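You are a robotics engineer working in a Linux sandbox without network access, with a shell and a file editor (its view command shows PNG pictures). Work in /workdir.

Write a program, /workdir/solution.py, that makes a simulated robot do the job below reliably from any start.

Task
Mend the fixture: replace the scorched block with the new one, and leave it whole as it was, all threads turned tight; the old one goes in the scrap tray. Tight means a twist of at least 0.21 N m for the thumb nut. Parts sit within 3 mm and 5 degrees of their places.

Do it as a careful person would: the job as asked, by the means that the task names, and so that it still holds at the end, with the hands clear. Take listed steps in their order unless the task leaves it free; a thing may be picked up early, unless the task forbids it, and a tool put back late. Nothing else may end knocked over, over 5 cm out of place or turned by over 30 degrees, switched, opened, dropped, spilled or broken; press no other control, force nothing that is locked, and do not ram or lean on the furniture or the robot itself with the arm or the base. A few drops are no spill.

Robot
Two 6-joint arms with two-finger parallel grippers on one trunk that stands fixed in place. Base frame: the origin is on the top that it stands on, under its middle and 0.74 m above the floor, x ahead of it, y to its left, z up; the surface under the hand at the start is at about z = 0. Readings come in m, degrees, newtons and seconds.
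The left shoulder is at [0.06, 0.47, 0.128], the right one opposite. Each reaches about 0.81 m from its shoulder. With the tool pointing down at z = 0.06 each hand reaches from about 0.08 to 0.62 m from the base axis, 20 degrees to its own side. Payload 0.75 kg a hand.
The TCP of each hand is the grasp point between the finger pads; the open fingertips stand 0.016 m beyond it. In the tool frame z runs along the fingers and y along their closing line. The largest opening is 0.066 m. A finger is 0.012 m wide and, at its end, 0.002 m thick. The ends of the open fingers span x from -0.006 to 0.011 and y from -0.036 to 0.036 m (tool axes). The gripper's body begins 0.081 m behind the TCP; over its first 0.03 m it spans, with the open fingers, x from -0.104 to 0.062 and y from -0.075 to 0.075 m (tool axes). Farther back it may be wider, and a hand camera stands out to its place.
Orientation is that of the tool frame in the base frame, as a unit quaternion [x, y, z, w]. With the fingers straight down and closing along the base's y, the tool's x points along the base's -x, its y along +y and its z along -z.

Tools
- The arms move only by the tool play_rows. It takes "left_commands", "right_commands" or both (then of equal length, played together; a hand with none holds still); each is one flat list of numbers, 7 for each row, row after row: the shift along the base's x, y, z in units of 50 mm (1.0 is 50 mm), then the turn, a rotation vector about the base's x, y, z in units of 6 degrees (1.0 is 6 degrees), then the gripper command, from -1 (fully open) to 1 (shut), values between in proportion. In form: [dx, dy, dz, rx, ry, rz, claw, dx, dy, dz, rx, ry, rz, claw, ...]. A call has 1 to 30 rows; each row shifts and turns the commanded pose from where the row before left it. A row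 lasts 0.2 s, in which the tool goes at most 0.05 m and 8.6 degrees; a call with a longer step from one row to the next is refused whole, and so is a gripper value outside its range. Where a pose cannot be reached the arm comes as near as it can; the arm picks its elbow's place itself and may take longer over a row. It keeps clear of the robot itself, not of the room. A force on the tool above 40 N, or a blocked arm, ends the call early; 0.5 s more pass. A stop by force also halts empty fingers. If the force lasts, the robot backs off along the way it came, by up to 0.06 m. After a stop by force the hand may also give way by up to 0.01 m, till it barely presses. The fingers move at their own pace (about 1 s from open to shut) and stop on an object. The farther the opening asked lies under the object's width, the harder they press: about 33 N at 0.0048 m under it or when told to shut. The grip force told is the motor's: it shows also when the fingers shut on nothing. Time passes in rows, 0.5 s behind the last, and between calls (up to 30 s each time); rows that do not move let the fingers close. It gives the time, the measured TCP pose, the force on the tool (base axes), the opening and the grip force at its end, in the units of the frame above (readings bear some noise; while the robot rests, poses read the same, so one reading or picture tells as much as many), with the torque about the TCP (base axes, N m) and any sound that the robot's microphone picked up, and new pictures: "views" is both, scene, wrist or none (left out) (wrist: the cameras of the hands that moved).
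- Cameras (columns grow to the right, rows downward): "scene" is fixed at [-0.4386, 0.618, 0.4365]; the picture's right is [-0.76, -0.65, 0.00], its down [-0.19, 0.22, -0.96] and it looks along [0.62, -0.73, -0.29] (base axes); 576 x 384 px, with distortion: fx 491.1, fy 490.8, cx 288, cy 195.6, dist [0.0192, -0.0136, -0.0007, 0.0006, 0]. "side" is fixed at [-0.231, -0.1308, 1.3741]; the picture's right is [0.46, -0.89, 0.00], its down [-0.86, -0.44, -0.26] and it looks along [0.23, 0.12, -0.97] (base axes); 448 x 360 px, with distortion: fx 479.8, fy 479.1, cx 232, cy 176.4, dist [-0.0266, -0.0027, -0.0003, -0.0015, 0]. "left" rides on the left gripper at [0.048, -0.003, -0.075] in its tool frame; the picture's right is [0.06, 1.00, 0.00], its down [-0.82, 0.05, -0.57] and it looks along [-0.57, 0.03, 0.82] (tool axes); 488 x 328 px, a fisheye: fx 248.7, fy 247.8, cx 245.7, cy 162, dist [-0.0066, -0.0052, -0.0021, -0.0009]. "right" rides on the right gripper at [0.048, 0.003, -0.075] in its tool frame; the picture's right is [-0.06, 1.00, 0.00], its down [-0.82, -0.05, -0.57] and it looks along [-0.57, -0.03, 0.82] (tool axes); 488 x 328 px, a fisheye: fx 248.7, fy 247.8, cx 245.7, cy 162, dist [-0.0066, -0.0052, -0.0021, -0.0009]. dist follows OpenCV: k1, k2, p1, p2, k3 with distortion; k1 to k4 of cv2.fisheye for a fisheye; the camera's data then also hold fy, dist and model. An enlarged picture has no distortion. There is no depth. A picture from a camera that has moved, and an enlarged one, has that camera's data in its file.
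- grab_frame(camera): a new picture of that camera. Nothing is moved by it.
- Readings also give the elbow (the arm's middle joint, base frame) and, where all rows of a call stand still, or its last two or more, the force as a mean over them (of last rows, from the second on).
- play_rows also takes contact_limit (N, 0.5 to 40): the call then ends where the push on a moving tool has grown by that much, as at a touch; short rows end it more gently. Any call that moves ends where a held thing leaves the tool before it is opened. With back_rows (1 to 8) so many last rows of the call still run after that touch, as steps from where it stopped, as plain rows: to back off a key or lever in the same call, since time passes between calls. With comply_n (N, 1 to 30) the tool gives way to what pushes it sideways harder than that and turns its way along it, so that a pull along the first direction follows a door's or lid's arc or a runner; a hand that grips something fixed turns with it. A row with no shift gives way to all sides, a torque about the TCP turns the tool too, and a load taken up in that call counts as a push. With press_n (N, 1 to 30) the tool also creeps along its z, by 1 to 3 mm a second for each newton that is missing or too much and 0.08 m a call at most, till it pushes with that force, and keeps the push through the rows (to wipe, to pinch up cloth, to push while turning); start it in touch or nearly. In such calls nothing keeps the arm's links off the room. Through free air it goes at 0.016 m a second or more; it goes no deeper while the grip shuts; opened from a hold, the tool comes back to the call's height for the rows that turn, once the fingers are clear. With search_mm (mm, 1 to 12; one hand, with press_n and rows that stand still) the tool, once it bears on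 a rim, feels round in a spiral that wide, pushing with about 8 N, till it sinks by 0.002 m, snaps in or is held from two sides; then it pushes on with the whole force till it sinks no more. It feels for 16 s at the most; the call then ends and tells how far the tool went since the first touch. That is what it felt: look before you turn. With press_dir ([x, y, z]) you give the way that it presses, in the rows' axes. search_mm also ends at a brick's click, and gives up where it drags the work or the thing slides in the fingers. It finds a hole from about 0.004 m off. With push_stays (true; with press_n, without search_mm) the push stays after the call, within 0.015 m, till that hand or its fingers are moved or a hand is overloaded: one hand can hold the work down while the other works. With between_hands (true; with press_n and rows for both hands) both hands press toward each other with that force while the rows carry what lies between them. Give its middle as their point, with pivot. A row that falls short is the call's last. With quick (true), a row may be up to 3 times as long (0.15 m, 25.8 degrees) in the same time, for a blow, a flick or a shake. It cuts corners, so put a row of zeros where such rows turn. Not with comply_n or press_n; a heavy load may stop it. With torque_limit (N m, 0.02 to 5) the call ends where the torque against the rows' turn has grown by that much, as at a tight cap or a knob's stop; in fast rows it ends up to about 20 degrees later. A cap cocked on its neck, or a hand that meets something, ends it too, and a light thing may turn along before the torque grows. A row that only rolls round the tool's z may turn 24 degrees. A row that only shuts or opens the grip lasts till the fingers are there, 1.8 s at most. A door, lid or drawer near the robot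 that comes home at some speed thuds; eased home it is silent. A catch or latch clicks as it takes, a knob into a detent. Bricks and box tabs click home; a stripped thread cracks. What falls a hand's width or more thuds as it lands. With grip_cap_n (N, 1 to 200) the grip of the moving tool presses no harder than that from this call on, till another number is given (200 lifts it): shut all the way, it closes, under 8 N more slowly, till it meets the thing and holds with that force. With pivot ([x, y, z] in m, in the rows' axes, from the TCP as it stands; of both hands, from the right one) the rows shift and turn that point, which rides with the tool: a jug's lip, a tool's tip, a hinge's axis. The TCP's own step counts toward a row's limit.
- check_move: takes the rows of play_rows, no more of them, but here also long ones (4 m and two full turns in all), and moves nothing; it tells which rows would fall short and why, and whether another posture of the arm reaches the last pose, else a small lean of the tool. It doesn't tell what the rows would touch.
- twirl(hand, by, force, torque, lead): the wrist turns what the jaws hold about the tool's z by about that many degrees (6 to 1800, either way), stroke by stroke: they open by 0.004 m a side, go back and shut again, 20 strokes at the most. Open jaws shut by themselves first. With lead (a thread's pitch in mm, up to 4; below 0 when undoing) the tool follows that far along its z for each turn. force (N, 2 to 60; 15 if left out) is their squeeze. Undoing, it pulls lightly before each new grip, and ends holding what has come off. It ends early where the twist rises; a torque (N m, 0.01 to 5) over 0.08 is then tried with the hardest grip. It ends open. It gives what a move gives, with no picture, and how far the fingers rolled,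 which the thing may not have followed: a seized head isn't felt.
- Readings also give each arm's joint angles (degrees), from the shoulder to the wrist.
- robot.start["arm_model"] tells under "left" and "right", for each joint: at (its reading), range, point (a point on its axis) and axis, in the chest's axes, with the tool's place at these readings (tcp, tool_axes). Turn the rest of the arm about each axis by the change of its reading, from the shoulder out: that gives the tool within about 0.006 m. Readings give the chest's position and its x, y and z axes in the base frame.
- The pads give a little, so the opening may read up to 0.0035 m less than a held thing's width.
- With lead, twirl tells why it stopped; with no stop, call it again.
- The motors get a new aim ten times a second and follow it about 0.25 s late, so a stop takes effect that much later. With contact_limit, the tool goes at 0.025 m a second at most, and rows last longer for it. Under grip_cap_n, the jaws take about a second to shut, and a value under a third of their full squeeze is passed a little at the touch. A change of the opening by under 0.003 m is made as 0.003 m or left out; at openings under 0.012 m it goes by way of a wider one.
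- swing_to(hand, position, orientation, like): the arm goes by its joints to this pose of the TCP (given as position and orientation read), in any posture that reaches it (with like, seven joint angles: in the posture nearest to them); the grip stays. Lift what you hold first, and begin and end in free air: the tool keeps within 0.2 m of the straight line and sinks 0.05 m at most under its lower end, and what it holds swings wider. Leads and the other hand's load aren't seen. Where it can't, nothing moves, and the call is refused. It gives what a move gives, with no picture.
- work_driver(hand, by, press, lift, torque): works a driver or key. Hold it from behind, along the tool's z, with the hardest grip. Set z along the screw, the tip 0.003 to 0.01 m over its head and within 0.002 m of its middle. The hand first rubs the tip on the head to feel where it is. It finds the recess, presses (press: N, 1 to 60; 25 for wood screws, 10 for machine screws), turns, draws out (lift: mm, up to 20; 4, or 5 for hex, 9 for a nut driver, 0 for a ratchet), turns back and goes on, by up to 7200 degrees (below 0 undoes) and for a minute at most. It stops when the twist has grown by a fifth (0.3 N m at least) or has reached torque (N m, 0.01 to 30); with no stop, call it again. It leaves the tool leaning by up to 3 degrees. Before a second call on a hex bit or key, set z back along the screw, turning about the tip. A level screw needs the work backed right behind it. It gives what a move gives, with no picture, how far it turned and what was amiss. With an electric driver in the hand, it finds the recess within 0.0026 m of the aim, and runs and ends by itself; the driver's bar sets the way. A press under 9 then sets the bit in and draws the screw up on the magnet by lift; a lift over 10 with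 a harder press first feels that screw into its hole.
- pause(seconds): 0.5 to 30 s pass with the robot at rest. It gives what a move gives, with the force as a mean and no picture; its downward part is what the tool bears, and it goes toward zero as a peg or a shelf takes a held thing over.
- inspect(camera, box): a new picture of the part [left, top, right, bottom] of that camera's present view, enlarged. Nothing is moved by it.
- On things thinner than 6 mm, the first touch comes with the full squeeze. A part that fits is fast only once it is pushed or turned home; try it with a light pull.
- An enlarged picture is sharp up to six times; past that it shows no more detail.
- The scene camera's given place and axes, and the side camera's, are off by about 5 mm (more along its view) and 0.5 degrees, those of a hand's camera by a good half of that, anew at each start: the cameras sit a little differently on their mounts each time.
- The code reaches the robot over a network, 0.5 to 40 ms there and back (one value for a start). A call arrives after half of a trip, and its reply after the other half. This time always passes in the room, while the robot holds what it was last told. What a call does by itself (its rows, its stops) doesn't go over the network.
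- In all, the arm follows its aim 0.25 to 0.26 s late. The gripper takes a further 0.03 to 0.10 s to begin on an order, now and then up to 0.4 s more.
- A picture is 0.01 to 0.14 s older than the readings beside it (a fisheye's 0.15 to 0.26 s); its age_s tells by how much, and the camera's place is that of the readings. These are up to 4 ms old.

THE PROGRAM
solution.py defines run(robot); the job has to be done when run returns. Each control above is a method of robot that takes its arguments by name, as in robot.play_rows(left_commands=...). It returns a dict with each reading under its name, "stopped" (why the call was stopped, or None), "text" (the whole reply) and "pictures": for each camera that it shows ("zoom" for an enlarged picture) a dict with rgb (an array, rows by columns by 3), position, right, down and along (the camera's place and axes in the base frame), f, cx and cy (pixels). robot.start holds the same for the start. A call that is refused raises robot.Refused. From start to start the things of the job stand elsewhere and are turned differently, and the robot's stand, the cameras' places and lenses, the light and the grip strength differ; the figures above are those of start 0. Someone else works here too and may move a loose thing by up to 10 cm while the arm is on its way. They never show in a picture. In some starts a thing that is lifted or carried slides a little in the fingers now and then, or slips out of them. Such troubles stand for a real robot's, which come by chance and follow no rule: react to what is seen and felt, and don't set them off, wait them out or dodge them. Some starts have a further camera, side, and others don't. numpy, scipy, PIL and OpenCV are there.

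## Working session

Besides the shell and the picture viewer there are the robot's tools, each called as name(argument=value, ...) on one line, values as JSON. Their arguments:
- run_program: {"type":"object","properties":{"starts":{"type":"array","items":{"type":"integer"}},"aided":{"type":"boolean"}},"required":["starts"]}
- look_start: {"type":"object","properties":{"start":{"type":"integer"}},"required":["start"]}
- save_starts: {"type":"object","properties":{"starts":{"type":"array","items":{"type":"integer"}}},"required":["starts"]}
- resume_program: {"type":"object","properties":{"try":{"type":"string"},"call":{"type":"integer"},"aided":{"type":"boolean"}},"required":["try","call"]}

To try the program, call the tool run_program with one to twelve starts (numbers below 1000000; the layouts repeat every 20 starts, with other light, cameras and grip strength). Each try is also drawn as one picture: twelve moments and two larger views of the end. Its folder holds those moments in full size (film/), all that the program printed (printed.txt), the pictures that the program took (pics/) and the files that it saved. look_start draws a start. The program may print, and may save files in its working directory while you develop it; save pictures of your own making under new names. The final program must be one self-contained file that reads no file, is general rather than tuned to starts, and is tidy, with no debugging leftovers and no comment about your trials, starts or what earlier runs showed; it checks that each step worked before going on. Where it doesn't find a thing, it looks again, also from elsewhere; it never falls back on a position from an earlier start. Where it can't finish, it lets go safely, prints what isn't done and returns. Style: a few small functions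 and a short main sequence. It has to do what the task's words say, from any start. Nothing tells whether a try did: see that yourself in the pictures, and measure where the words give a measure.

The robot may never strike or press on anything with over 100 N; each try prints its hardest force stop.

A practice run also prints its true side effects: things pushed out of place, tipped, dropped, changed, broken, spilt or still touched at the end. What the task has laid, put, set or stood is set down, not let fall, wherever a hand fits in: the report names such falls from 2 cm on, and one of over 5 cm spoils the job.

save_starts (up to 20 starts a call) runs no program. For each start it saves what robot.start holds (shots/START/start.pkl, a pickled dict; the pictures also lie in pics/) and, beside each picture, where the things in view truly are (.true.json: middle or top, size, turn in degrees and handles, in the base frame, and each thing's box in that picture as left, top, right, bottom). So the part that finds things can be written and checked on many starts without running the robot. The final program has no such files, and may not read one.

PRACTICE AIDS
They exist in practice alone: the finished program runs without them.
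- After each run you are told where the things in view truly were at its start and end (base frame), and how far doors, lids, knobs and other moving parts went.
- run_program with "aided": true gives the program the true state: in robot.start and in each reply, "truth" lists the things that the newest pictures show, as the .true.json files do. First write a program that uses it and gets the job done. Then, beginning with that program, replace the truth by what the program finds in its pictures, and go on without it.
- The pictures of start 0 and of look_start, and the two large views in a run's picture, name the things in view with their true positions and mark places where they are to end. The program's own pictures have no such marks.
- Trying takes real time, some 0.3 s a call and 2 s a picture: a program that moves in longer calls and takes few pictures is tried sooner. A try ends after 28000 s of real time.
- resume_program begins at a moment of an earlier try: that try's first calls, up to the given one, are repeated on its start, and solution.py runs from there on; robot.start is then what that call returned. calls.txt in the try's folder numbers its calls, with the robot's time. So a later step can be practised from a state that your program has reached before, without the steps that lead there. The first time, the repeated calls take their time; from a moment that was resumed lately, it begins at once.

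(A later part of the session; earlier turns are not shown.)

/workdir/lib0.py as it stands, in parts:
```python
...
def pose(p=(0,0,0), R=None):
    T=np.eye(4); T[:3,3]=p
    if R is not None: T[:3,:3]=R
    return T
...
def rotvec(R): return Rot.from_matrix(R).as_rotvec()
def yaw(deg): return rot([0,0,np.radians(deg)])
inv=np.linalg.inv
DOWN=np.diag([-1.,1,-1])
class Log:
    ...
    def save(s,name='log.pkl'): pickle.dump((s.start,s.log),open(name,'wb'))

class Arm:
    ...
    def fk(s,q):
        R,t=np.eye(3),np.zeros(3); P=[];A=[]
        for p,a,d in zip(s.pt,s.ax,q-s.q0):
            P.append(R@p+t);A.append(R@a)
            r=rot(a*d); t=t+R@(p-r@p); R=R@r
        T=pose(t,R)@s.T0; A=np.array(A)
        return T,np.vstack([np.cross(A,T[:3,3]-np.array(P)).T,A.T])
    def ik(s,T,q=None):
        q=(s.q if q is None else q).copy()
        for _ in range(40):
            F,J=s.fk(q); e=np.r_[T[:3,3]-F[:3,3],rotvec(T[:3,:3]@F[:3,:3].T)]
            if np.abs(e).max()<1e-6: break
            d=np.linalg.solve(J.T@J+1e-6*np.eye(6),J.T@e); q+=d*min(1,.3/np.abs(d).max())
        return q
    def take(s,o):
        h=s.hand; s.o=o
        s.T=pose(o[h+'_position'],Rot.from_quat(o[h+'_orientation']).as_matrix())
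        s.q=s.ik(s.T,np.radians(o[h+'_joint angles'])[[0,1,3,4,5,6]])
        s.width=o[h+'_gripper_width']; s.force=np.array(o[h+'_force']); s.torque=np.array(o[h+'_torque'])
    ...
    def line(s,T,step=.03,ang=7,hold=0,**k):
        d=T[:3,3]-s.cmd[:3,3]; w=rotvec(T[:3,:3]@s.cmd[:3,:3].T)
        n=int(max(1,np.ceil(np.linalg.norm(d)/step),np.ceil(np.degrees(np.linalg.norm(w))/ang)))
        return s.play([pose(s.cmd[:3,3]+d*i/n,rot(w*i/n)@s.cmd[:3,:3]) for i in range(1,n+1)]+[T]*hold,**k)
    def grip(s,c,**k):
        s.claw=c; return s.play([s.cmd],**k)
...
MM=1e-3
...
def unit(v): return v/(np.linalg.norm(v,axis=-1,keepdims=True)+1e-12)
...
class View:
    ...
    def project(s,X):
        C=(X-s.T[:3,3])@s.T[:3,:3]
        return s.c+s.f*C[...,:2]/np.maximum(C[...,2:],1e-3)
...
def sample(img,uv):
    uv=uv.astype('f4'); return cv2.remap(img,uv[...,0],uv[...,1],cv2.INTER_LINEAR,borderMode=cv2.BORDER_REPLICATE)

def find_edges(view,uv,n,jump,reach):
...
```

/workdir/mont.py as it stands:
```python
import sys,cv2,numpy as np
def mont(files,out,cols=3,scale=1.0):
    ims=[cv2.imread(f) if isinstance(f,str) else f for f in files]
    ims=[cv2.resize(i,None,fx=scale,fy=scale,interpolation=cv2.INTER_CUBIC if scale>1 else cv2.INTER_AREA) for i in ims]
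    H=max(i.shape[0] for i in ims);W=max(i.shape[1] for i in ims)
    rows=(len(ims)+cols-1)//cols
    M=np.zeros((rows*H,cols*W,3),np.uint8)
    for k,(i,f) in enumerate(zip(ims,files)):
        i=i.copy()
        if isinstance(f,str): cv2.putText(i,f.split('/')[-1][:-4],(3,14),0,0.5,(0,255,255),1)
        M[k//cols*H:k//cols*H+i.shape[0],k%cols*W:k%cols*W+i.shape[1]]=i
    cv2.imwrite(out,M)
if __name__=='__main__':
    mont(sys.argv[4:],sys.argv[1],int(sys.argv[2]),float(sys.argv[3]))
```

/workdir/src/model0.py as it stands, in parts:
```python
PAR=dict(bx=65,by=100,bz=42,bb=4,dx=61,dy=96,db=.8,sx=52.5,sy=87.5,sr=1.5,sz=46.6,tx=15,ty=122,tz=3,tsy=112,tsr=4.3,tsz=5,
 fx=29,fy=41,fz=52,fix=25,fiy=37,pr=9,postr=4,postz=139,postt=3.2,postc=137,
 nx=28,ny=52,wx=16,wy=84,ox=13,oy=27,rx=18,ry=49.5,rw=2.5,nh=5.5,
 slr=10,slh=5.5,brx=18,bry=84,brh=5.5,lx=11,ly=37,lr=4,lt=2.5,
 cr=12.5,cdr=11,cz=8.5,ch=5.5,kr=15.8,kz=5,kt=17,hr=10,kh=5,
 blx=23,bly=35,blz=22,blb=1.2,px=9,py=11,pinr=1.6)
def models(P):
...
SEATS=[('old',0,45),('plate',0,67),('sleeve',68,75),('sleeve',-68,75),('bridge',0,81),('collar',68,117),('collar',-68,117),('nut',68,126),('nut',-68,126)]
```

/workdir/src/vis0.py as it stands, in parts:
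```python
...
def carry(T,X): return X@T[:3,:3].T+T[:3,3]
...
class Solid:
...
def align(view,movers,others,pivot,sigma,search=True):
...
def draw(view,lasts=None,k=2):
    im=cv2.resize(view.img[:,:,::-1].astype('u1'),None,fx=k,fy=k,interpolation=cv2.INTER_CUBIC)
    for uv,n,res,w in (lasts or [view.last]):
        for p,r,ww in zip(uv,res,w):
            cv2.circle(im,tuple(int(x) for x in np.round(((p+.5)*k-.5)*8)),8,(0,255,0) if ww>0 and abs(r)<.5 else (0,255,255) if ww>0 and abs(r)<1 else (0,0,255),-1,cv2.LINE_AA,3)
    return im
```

View /workdir/tmp/m.png

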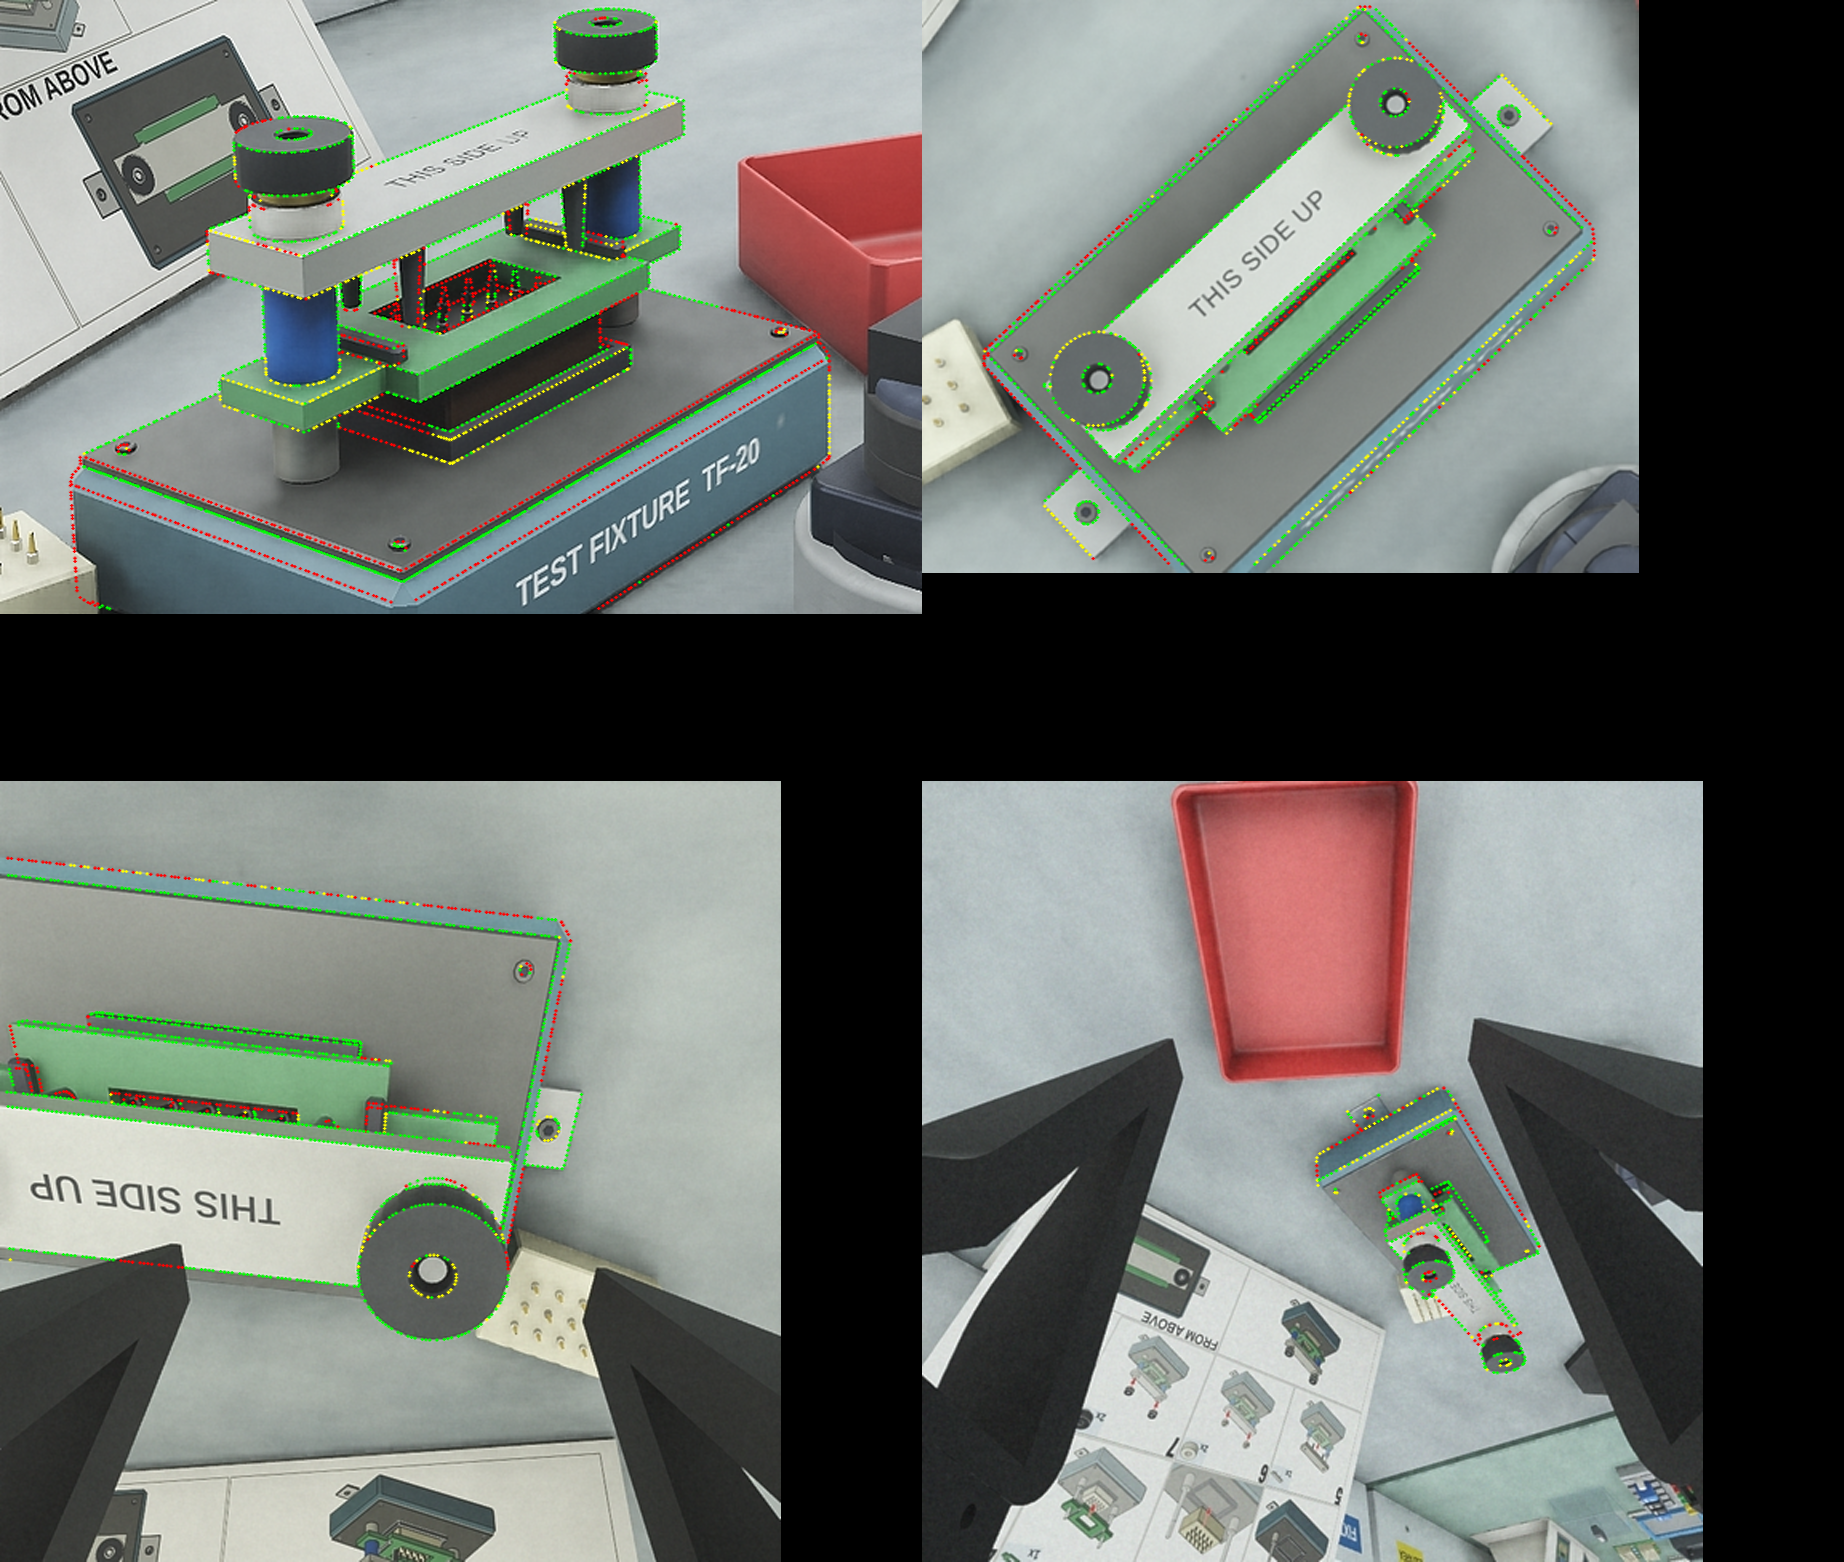

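```bash
cd /workdir && cat > t2.py <<'EOF'
from dev import *
from lib0 import *
from scipy.optimize import least_squares
def mount(h):
    s=1 if h=='left' else -1
    al=unit(np.array([-.5738,.0347*s,.8183])); r=unit(np.array([.0604*s,.9982,0])); r=unit(r-al*(r@al))
    return pose([.0475,-.0031*s,-.0753],np.c_[r,np.cross(al,r),al])
def fitline(v,a,b,sgn):
    for reach in (8,3,2):
        t=unit(b-a); n=t[::-1]*[1,-1]*sgn
        uv=a+np.linspace(0,1,40)[:,None]*(b-a)
        off,w=find_edges(v,uv,np.tile(n,(40,1)),np.tile([120.,120,120],(40,1)),reach)
        P=(uv+off[:,None]*n)[w>.5].astype('f4')
        l=cv2.fitLine(P,cv2.DIST_L1,0,.001,.001).ravel().astype(float)
        a=l[2:]+l[:2]*((a-l[2:])@l[:2]); b=l[2:]+l[:2]*((b-l[2:])@l[:2])
    return a,b
def meet(l,m):
    x=np.cross(np.cross([*l[0],1],[*l[1],1]),np.cross([*m[0],1],[*m[1],1])); return x[:2]/x[2]
for run in ['004_start5','004_start14']:
  st,log=pickle.load(open(f'runs/{run}/log.pkl','rb'))
  for h in ['left','right']:
    obs={-1:[],1:[]}
    for i,(n,k,o) in enumerate(log):
        if n=='inspect' and k['camera']==h:
            w=log[i-1][2][h+'_gripper_width']
            if w<.01: continue
            v=View(o['pictures']['zoom'],mount(h))
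            g=cv2.GaussianBlur(v.img.max(2),(0,0),.7)
            dark=cv2.morphologyEx((g<95).astype('u1'),cv2.MORPH_OPEN,np.ones((3,3)))
            for s in (-1,1):
                p=v.project(np.array([.004,s*w/2,.016]))
                x0,y0=int(p[0])-18,int(p[1])-18
                best=None
                A=unit(v.project(np.array([.014,s*(w/2+.014),-.02]))-p); C=unit(v.project(np.array([-.012,s*(w/2+.001),-.03]))-v.project(np.array([-.002,s*w/2,.016])))
                sc=-1e9
                for dx in range(-14,15):
                  for dy in range(-14,15):
                    q=p+[dx,dy]; L=np.linspace(3,25,8)[:,None]
                    pts=np.vstack([q+L*A,q+[0,24]+L*C,q+L*[0,.8]]); nn=np.vstack([np.tile(A[::-1]*[1,-1]*s,(8,1)),np.tile(C[::-1]*[-1,1]*s,(8,1)),np.tile([-s,0],(8,1))])
                    c=np.minimum(sample(g,(pts+2.5*nn)[None])-sample(g,(pts-2.5*nn)[None]),60).sum()
                    if c>sc: sc,best=c,q
                q=best
                try:
                    la=fitline(v,q+8*A,q+70*A,s); lc=fitline(v,q+[0,24]+10*C,q+[0,24]+170*C,-s); lb=fitline(v,q+[0,5],q+[0,18],-s)
                except Exception as e: print('fail'); continue
                obs[s].append((v,w,meet(la,lb),meet(lb,lc),la,lc))
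    for s in (-1,1):
        out=[]
        for j in (2,3):
            r=least_squares(lambda X:np.concatenate([o[0].project(X*MM+[0,s*o[1]/2,0])-o[j] for o in obs[s]]),[0,0,16]); out+=[r.x.round(2),np.abs(r.fun).max().round(2)]
        for j in (4,5):
            def res(x):
                R=[]
                for o in obs[s]:
                    a=o[0].project(np.array([x[0],x[1],16])*MM+[0,s*o[1]/2,0]);b=o[0].project(np.array([x[2],x[3],-14])*MM+[0,s*o[1]/2,0]); n=unit(b-a)[::-1]*[1,-1]
                    R+=[(o[j][0]-a)@n,(o[j][1]-a)@n]
                return R
            r=least_squares(res,[4,0,12,10*s] if j==4 else [-2,0,-8,0]); out+=[r.x.round(2),np.abs(r.fun).max().round(2)]
        print(run,h,s,*out)
EOF
python3 t2.py; python3 -c "
import cv2
a=cv2.imread('/workdir/runs/004_start5/pics/007_zoom.png')[130:330,100:380]
a=(255*(a/255.)**.5).astype('u1')
cv2.imwrite('/workdir/tmp/m.png',cv2.resize(a,None,fx=4,fy=4,interpolation=cv2.INTER_CUBIC))"
```

```text
004_start5 left -1 [ 5.29 -1.28 16.8 ] 0.5 [-5.49 -1.18 17.09] 0.34 [  4.62  -3.58  10.3  -16.88] 0.02 [ -5.74  -1.25 -17.06  -4.32] 0.02
004_start5 left 1 [ 5.07 -1.43 17.  ] 0.29 [-5.51 -1.4  16.95] 0.17 [ 4.75  0.32 10.52 13.71] 0.03 [ -5.8   -1.32 -17.01   1.82] 0.05
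004_start5 right -1 [ 7.14  1.81 19.77] 1.93 [-2.32  1.88 20.9 ] 9.12 [  6.77  -3.    12.62 -16.17] 0.04 [ -4.92   1.1  -16.02  -1.83] 0.07
004_start5 right 1 [ 7.4   1.36 19.92] 0.09 [-3.28  1.34 20.11] 0.53 [ 8.04  3.48 13.91 17.09] 0.03 [ -4.48   1.69 -15.45   4.89] 0.05
004_start14 left -1 [ 5.99 -0.63 19.05] 0.36 [-4.23 -0.45 18.72] 0.26 [  6.06  -3.36  12.04 -16.56] 0.01 [ -5.32  -0.74 -16.32  -3.71] 0.04
004_start14 left 1 [ 5.66 -0.3  19.51] 0.21 [-4.42 -0.41 18.65] 0.28 [ 6.12  1.91 11.64 16.62] 0.05 [ -5.6   -0.05 -16.54   3.09] 0.15
004_start14 right -1 [11.05  2.35 12.18] 0.46 [ 0.47  2.37 12.23] 0.13 [  9.57   1.8   15.35 -11.78] 0.08 [ 1.92  2.79 -9.21 -0.37] 0.08
004_start14 right 1 [11.47  2.33 12.  ] 0.26 [ 1.7   2.62 13.9 ] 8.95 [10.34  1.62 16.24 14.71] 0.03 [-0.36  3.2  -5.54  3.5 ] 3.47
```

View /workdir/tmp/m.png

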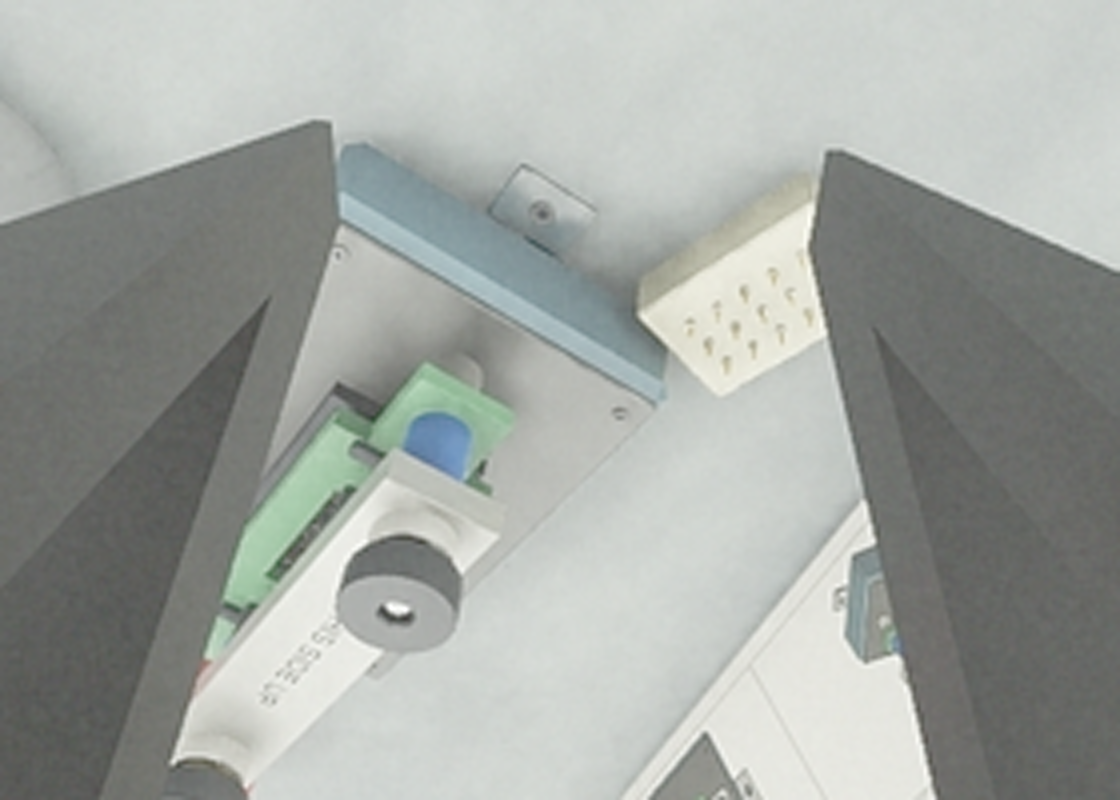

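```bash
cd /workdir && cat >> src/model0.py <<'EOF'
def mount(h):
    s=1 if h=='left' else -1
    al=unit(np.array([-.5738,.0347*s,.8183])); r=unit(np.array([.0604*s,.9982,0])); r=unit(r-al*(r@al))
    return pose([.0475,-.0031*s,-.0753],np.c_[r,np.cross(al,r),al])
FINGER={s:[Solid([(x,s*y,z) for x,y,z in [(8.4,0,16),(-2.3,0,16),(8.4,1.5,16),(-2.3,1.5,16),(19.9,6.2,-44),(19.9,28.3,-44),(-24.8,6.2,-44),(-24.8,28.3,-44)]],(55,55,55)),
   Solid([(x,s*y,z) for x,y,z in [(27,9,-25),(27,60,-25),(10,17,-16),(10,60,-16),(30,5,-70),(30,60,-70),(-40,5,-70),(-40,60,-70),(-26,6,-44),(-26,60,-30)]],HIDDEN)] for s in (-1,1)}
def fingers(T,w): return [(FINGER[s],T@pose([0,s*w/2,0])) for s in (-1,1)]
EOF
cat src/kin0.py src/vis0.py src/model0.py > lib0.py
cat > t3.py <<'EOF'
from dev import *
from lib0 import *
from mont import mont
def undist(p):
    K=np.array([[p['f'],0,p['cx']-.5],[0,p['fy'],p['cy']-.5],[0,0,1]]); N=np.array([[250,0,243.5],[0,250,163.5],[0,0,1]])
    q=dict(p); q['rgb']=cv2.fisheye.undistortImage(p['rgb'],K,np.array(p['dist']),Knew=N); q.update(f=250,cx=244,cy=164); return q
out=[];ims=[]
for s in range(20):
    d=pickle.load(open(f'shots/{s}/start.pkl','rb'))
    for h in ['left','right']:
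        v=View(undist(d['pictures'][h]),mount(h))
        D,q,sd=align(v,fingers(np.eye(4),.066),[],v.T[:3,3],[.003]*3+[.004]*3)
        out.append([*carry(D,np.array([0,0,.016]))*1000-[0,0,16],*np.degrees(rotvec(D[:3,:3])),q])
        if s<2: ims.append(draw(v,k=1.5))
out=np.array(out); print(np.median(out,0),out.mean(0),out.std(0),out[::2].mean(0),out[1::2].mean(0),out[:,6].round(2))
for run in ['004_start5','004_start14']:
  st,log=pickle.load(open(f'runs/{run}/log.pkl','rb'))
  for i,(n,k,o) in enumerate(log):
    if n=='inspect':
        h=k['camera']; w=log[i-1][2][h+'_gripper_width']
        v=View(o['pictures']['zoom'],mount(h))
        D,q,sd=align(v,fingers(np.eye(4),w),[],v.T[:3,3],[.003]*3+[.004]*3)
        print(h,w,(carry(D,np.array([0,0,.016]))*1000-[0,0,16]).round(2),np.degrees(rotvec(D[:3,:3])).round(2),round(q,2))
        if run=='004_start14' and h=='left' and .01<w<.05: ims.append(draw(v,k=1.5)[150:642])
mont(ims,'tmp/m.png',2)
EOF
python3 t3.py
```

```text
[ 0.3355  0.1306 -1.3097  0.0147 -0.1874 -0.0058  0.876 ] [ 0.0938  0.1677 -1.1682  0.0155 -0.1862 -0.0237  0.8688] [2.5619 1.6841 2.7819 0.1133 0.0929 0.161  0.0415] [-0.9574 -0.383  -0.3386  0.0602 -0.1834  0.0388  0.8791] [ 1.145   0.7183 -1.9978 -0.0293 -0.1891 -0.0861  0.8585] [0.84 0.92 0.86 0.87 0.83 0.77 0.89 0.8  0.82 0.82 0.82 0.89 0.89 0.84 0.94 0.87 0.9  0.77 0.95 0.85 0.86 0.89 0.82 0.81 0.87 0.88 0.91 0.89 0.89 0.91 0.88 0.89 0.91 0.84 0.87 0.9  0.93 0.88 0.92
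 0.87]
left 0.066 [-3.55 -1.23 -0.04] [0.13 0.   0.12] 0.87
left 0.043 [-3.58 -1.24  0.09] [0.13 0.   0.17] 0.93
left 0.017 [-3.69 -1.3   0.46] [ 0.12 -0.02  0.03] 0.89
left 0.0 [-10.1   -1.19  -7.12] [ 0.09 -0.11 -0.02] 0.74
right 0.066 [-1.32  1.38  2.58] [ 0.12 -0.16 -0.42] 0.9
right 0.043 [-1.31  1.38  2.69] [ 0.15 -0.12 -0.43] 0.92
right 0.017 [-1.27  1.45  2.72] [ 0.18 -0.07 -0.17] 0.92
right 0.0 [-7.27  1.42 -4.75] [ 0.22 -0.08 -0.1 ] 0.72
left 0.066 [-2.25 -0.38  1.03] [ 0.16 -0.2   0.15] 0.89
left 0.0429 [-2.05 -0.39  0.63] [ 0.2  -0.18  0.2 ] 0.91
left 0.0169 [-1.53 -0.46 -0.37] [ 0.15 -0.08  0.04] 0.92
left 0.0 [-0.91  0.32 -4.12] [ 0.04 -0.03 -0.01] 0.61
right 0.066 [ 2.77  2.31 -5.23] [-0.17 -0.13 -0.38] 0.85
right 0.0429 [ 2.89  2.34 -5.42] [-0.18 -0.12 -0.37] 0.92
right 0.0169 [ 2.93  2.37 -5.27] [-0.09 -0.12 -0.12] 0.89
right 0.0 [-1.34  2.25  3.59] [-0.15 -0.04  0.08] 0.69
```

View /workdir/tmp/m.png

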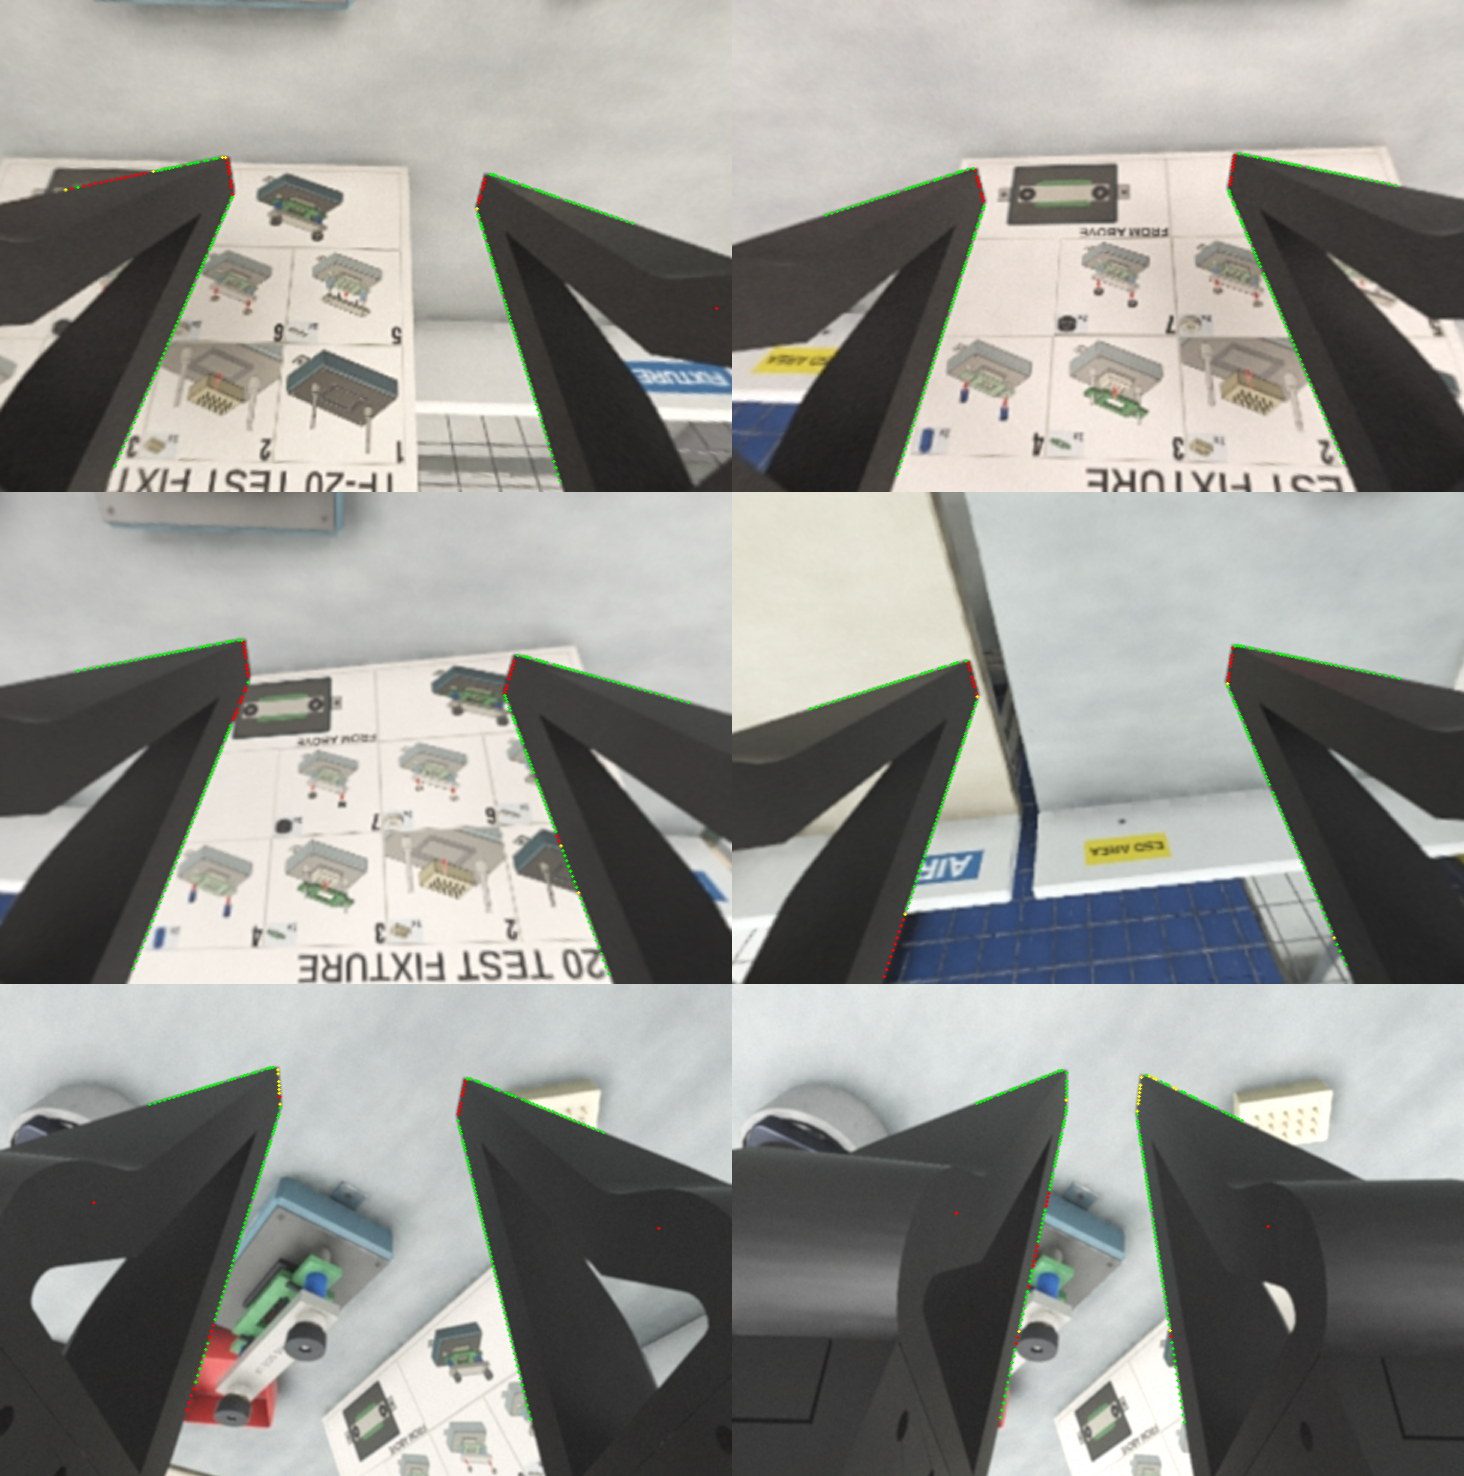

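```bash
cd /workdir && sed -i 's/(8.4,0,16),(-2.3,0,16),(8.4,1.5,16),(-2.3,1.5,16),(19.9,6.2,-44),(19.9,28.3,-44)/(7.7,0,16),(-2.3,0,16),(7.7,1.5,16),(-2.3,1.5,16),(19.3,6.2,-44),(19.3,28.3,-44)/' src/model0.py && cat src/kin0.py src/vis0.py src/model0.py > lib0.py && python3 t3.py | cut -c1-200 | grep -v " 0.0 " ; python3 -c "
from lib0 import *
for r in ['004_start5','004_start14']:
  st,log=pickle.load(open(f'runs/{r}/log.pkl','rb'))
  def f(o,p,h):
    R=Rot.from_quat(o[h+'_orientation']).as_matrix(); print(h,R.T@(p['position']-o[h+'_position'])*1000)
  for h in ['left','right']:
    f(st,st['pictures'][h],h)
    for i,(n,k,o) in enumerate(log):
      if n=='inspect' and k['camera']==h and i%4==0: f(log[i-1][2],o['pictures']['zoom'],h)
"
cat > src/exp2.py <<'EOF'
OUT=open('out.txt','w')
def say(*a): print(*a,file=OUT,flush=True)
def run(robot):
    robot=Log(robot)
    try: main(robot)
    finally: robot.save()
BOX=[84,0,408,200]
def main(robot):
    M=models(PAR)
    L,R=Arm(robot,'left'),Arm(robot,'right')
    F=pose(np.array([t for t in robot.start['truth'] if t['name']=='nest plate'][0]['centre'])*[1,1,0])
    sc=[(M['base'],F)]+[(M[n],F@pose([0,y*MM,z*MM])) for n,y,z in SEATS]
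    R.line(pose([0.12,-0.27,0.25],yaw(60)@DOWN)); L.line(pose([0.12,0.27,0.25],yaw(-60)@DOWN))
    def look(A,sig=.01,box=BOX):
        v=View(robot.inspect(camera=A.hand,box=box)['pictures']['zoom'])
        q=A.ik(v.read@inv(mount(A.hand)))
        T=A.fk(q+A.dq)[0]; v.T=T@A.mount
        D,ql,sd=align(v,sc,fingers(T,A.width),T[:3,3]+[0,0,.12],[.002+sig*.1]*3+[sig]*3)
        T2=inv(D)@T
        if ql>.4: A.dq=A.ik(T2)-q
        say(A.hand,'n',robot.n,'q',np.degrees(q).round(0),'dq',np.degrees(A.dq).round(2),'ql %.2f'%ql,'pos',((T2-F)[:3,3]*1000).round(1),'innov',((T2-T)[:3,3]*1000).round(1),'tilt',np.degrees(T2[:2,2]).round(2))
        return T2
    def goto(A,T,**k):
        return A.line(A.fk(A.ik(T)-A.dq+A.off)[0],**k)
    def fix(A,T,n=2):
        for i in range(n):
            A.off+=.8*(A.ik(T)-A.dq-A.q); goto(A,T)
    for A in (L,R):
        A.dq=np.zeros(6); A.off=np.zeros(6)
        v=View(robot.inspect(camera=A.hand,box=[94,30,394,320])['pictures']['zoom'],mount(A.hand))
        D,q,sd=align(v,fingers(np.eye(4),A.width),[],v.T[:3,3],[.003]*3+[.004]*3)
        A.mount=inv(D)@v.T; say('mount',q,(A.mount-v.T)[:3,3]*1000)
    for A,s in ((R,-1),(L,1)):
        look(A,.06,[94,30,394,320])
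        for p,ya in (([0,.15*s,.24],-90),([0,.068*s,.22],-90),([0,0,.2],-90),([0,.068*s,.18],-90),([0,.068*s,.18],-130),([0,.068*s,.18],-170),([0,.068*s,.18],-90),([0,.068*s,.18],-45),([0,.068*s,.18],0),([0,.068*s,.18],45),([0,.068*s,.18],0)):
            T=F@pose(p,yaw(ya*s)@DOWN); goto(A,T,hold=1); look(A,.02)
        if s<0: R.line(pose([0.12,-0.3,0.25],yaw(60)@DOWN))
    A=L
    fix(A,T); look(A)
    T=F@pose([0,.068,.148],DOWN); goto(A,T,step=.01,hold=1); look(A); fix(A,T); look(A); fix(A,T); look(A)
    A.grip(1,grip_cap_n=15); say(A.o['text']); look(A)
    for i in range(3):
        o=robot.twirl(hand='left',by=-1800,force=40,lead=-1.25); A.take(o); say(o['text']); look(A,.02)
        say([t for t in robot.log[-1][2]['truth'] if t['name']=='thumb nut'])
        if A.width<.033: break
EOF
cat lib0.py src/exp2.py > solution.py
```

```text
[ 0.5676  0.1357  0.0538  0.0151 -0.1756 -0.0128  0.9507] [ 0.3196  0.1698  0.217   0.0135 -0.1764 -0.0229  0.9407] [2.5718 1.689  2.7752 0.1267 0.0968 0.162  0.0419] [-0.7378 -0.3859  1.0422  0.0709 
 0.96]
left 0.066 [-3.32 -1.26  1.24] [0.15 0.04 0.09] 0.93
left 0.043 [-3.42 -1.27  1.48] [0.14 0.04 0.13] 0.95
left 0.017 [-3.83 -1.28  2.35] [0.12 0.03 0.02] 0.89
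right 0.066 [-1.08  1.37  3.93] [ 0.12 -0.14 -0.42] 0.98
right 0.043 [-1.15  1.39  4.15] [ 0.12 -0.09 -0.42] 0.92
right 0.017 [-1.39  1.42  4.68] [ 0.19 -0.01 -0.18] 0.91
left 0.066 [-2.03 -0.39  2.41] [ 0.17 -0.19  0.14] 0.98
left 0.0429 [-1.92 -0.41  2.16] [ 0.22 -0.15  0.17] 0.96
left 0.0169 [-1.72 -0.46  1.75] [ 0.17 -0.06 -0.  ] 0.91
right 0.066 [ 3.02  2.32 -3.88] [-0.2  -0.11 -0.37] 0.95
right 0.0429 [ 3.06  2.34 -3.94] [-0.18 -0.1  -0.36] 0.99
right 0.0169 [ 2.87  2.36 -3.37] [-0.1  -0.05 -0.13] 0.9
left [ 47.6811  -3.2773 -75.2807]
right [ 47.079    4.1719 -75.5795]
right [ 46.3708   3.1201 -75.1523]
right [ 46.2848   3.1715 -75.2521]
left [ 47.6293  -2.6747 -75.0626]
right [ 46.8476   1.6789 -75.3597]
right [ 48.0414   1.9508 -75.5867]
right [ 48.1186   1.6261 -75.6305]
```

run_program(starts=[5], aided=true)

```text
start 5: the program ran to its end; ended at 269 s after 70 calls; force stops 0; side effects: none; picture: runs/005_start5/film.png
truly, at the start (base frame, m): new block middle [0.243, 0.146, 0.016], turned -104.0 degrees; nest plate middle [0.17, 0.01, 0.073], turned -90.0 degrees; pressure bridge middle [0.17, 0.01, 0.099], turned -90.0 degrees; spacer sleeve middle [0.17, 0.078, 0.09], turned -90.0 degrees; thrust collar middle [0.17, 0.078, 0.121], turned -90.0 degrees; spacer sleeve middle [0.17, -0.058, 0.09], turned -90.0 degrees; thrust collar middle [0.17, -0.058, 0.121], turned -90.0 degrees; thumb nut middle [0.17, 0.078, 0.134], turned -90.0 degrees; thumb nut middle [0.17, -0.058, 0.134], turned -90.0 degrees; scorched block middle [0.17, 0.01, 0.06], turned -90.0 degrees; scrap bin top [0.134, -0.25, 0.004], turned -122.0 degrees; leaflet middle [0.461, 0.009, 0.133], turned -77.0 degrees; scrap tray middle [0.134, -0.25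, 0.023], turned -122.0 degrees
truly, at the end (base frame, m): new block middle [0.243, 0.146, 0.016], turned -104.0 degrees; nest plate middle [0.17, 0.01, 0.074], turned -90.0 degrees; pressure bridge middle [0.17, 0.01, 0.099], turned -90.0 degrees; spacer sleeve middle [0.17, 0.078, 0.091], turned -90.0 degrees; thrust collar middle [0.17, 0.078, 0.122], turned -90.0 degrees; spacer sleeve middle [0.17, -0.058, 0.09], turned -90.0 degrees; thrust collar middle [0.17, -0.058, 0.121], turned -90.0 degrees; thumb nut middle [0.17, 0.078, 0.142], turned -54.0 degrees; thumb nut middle [0.17, -0.058, 0.134], turned -90.0 degrees; scorched block middle [0.17, 0.01, 0.06], turned -90.0 degrees; scrap bin top [0.134, -0.25, 0.004], turned -122.0 degrees; scrap tray middle [0.134, -0.25, 0.023], turned -122.0 degrees; leaflet middle [0.461, 0.009, 0.133], turned -77.0 degrees
```

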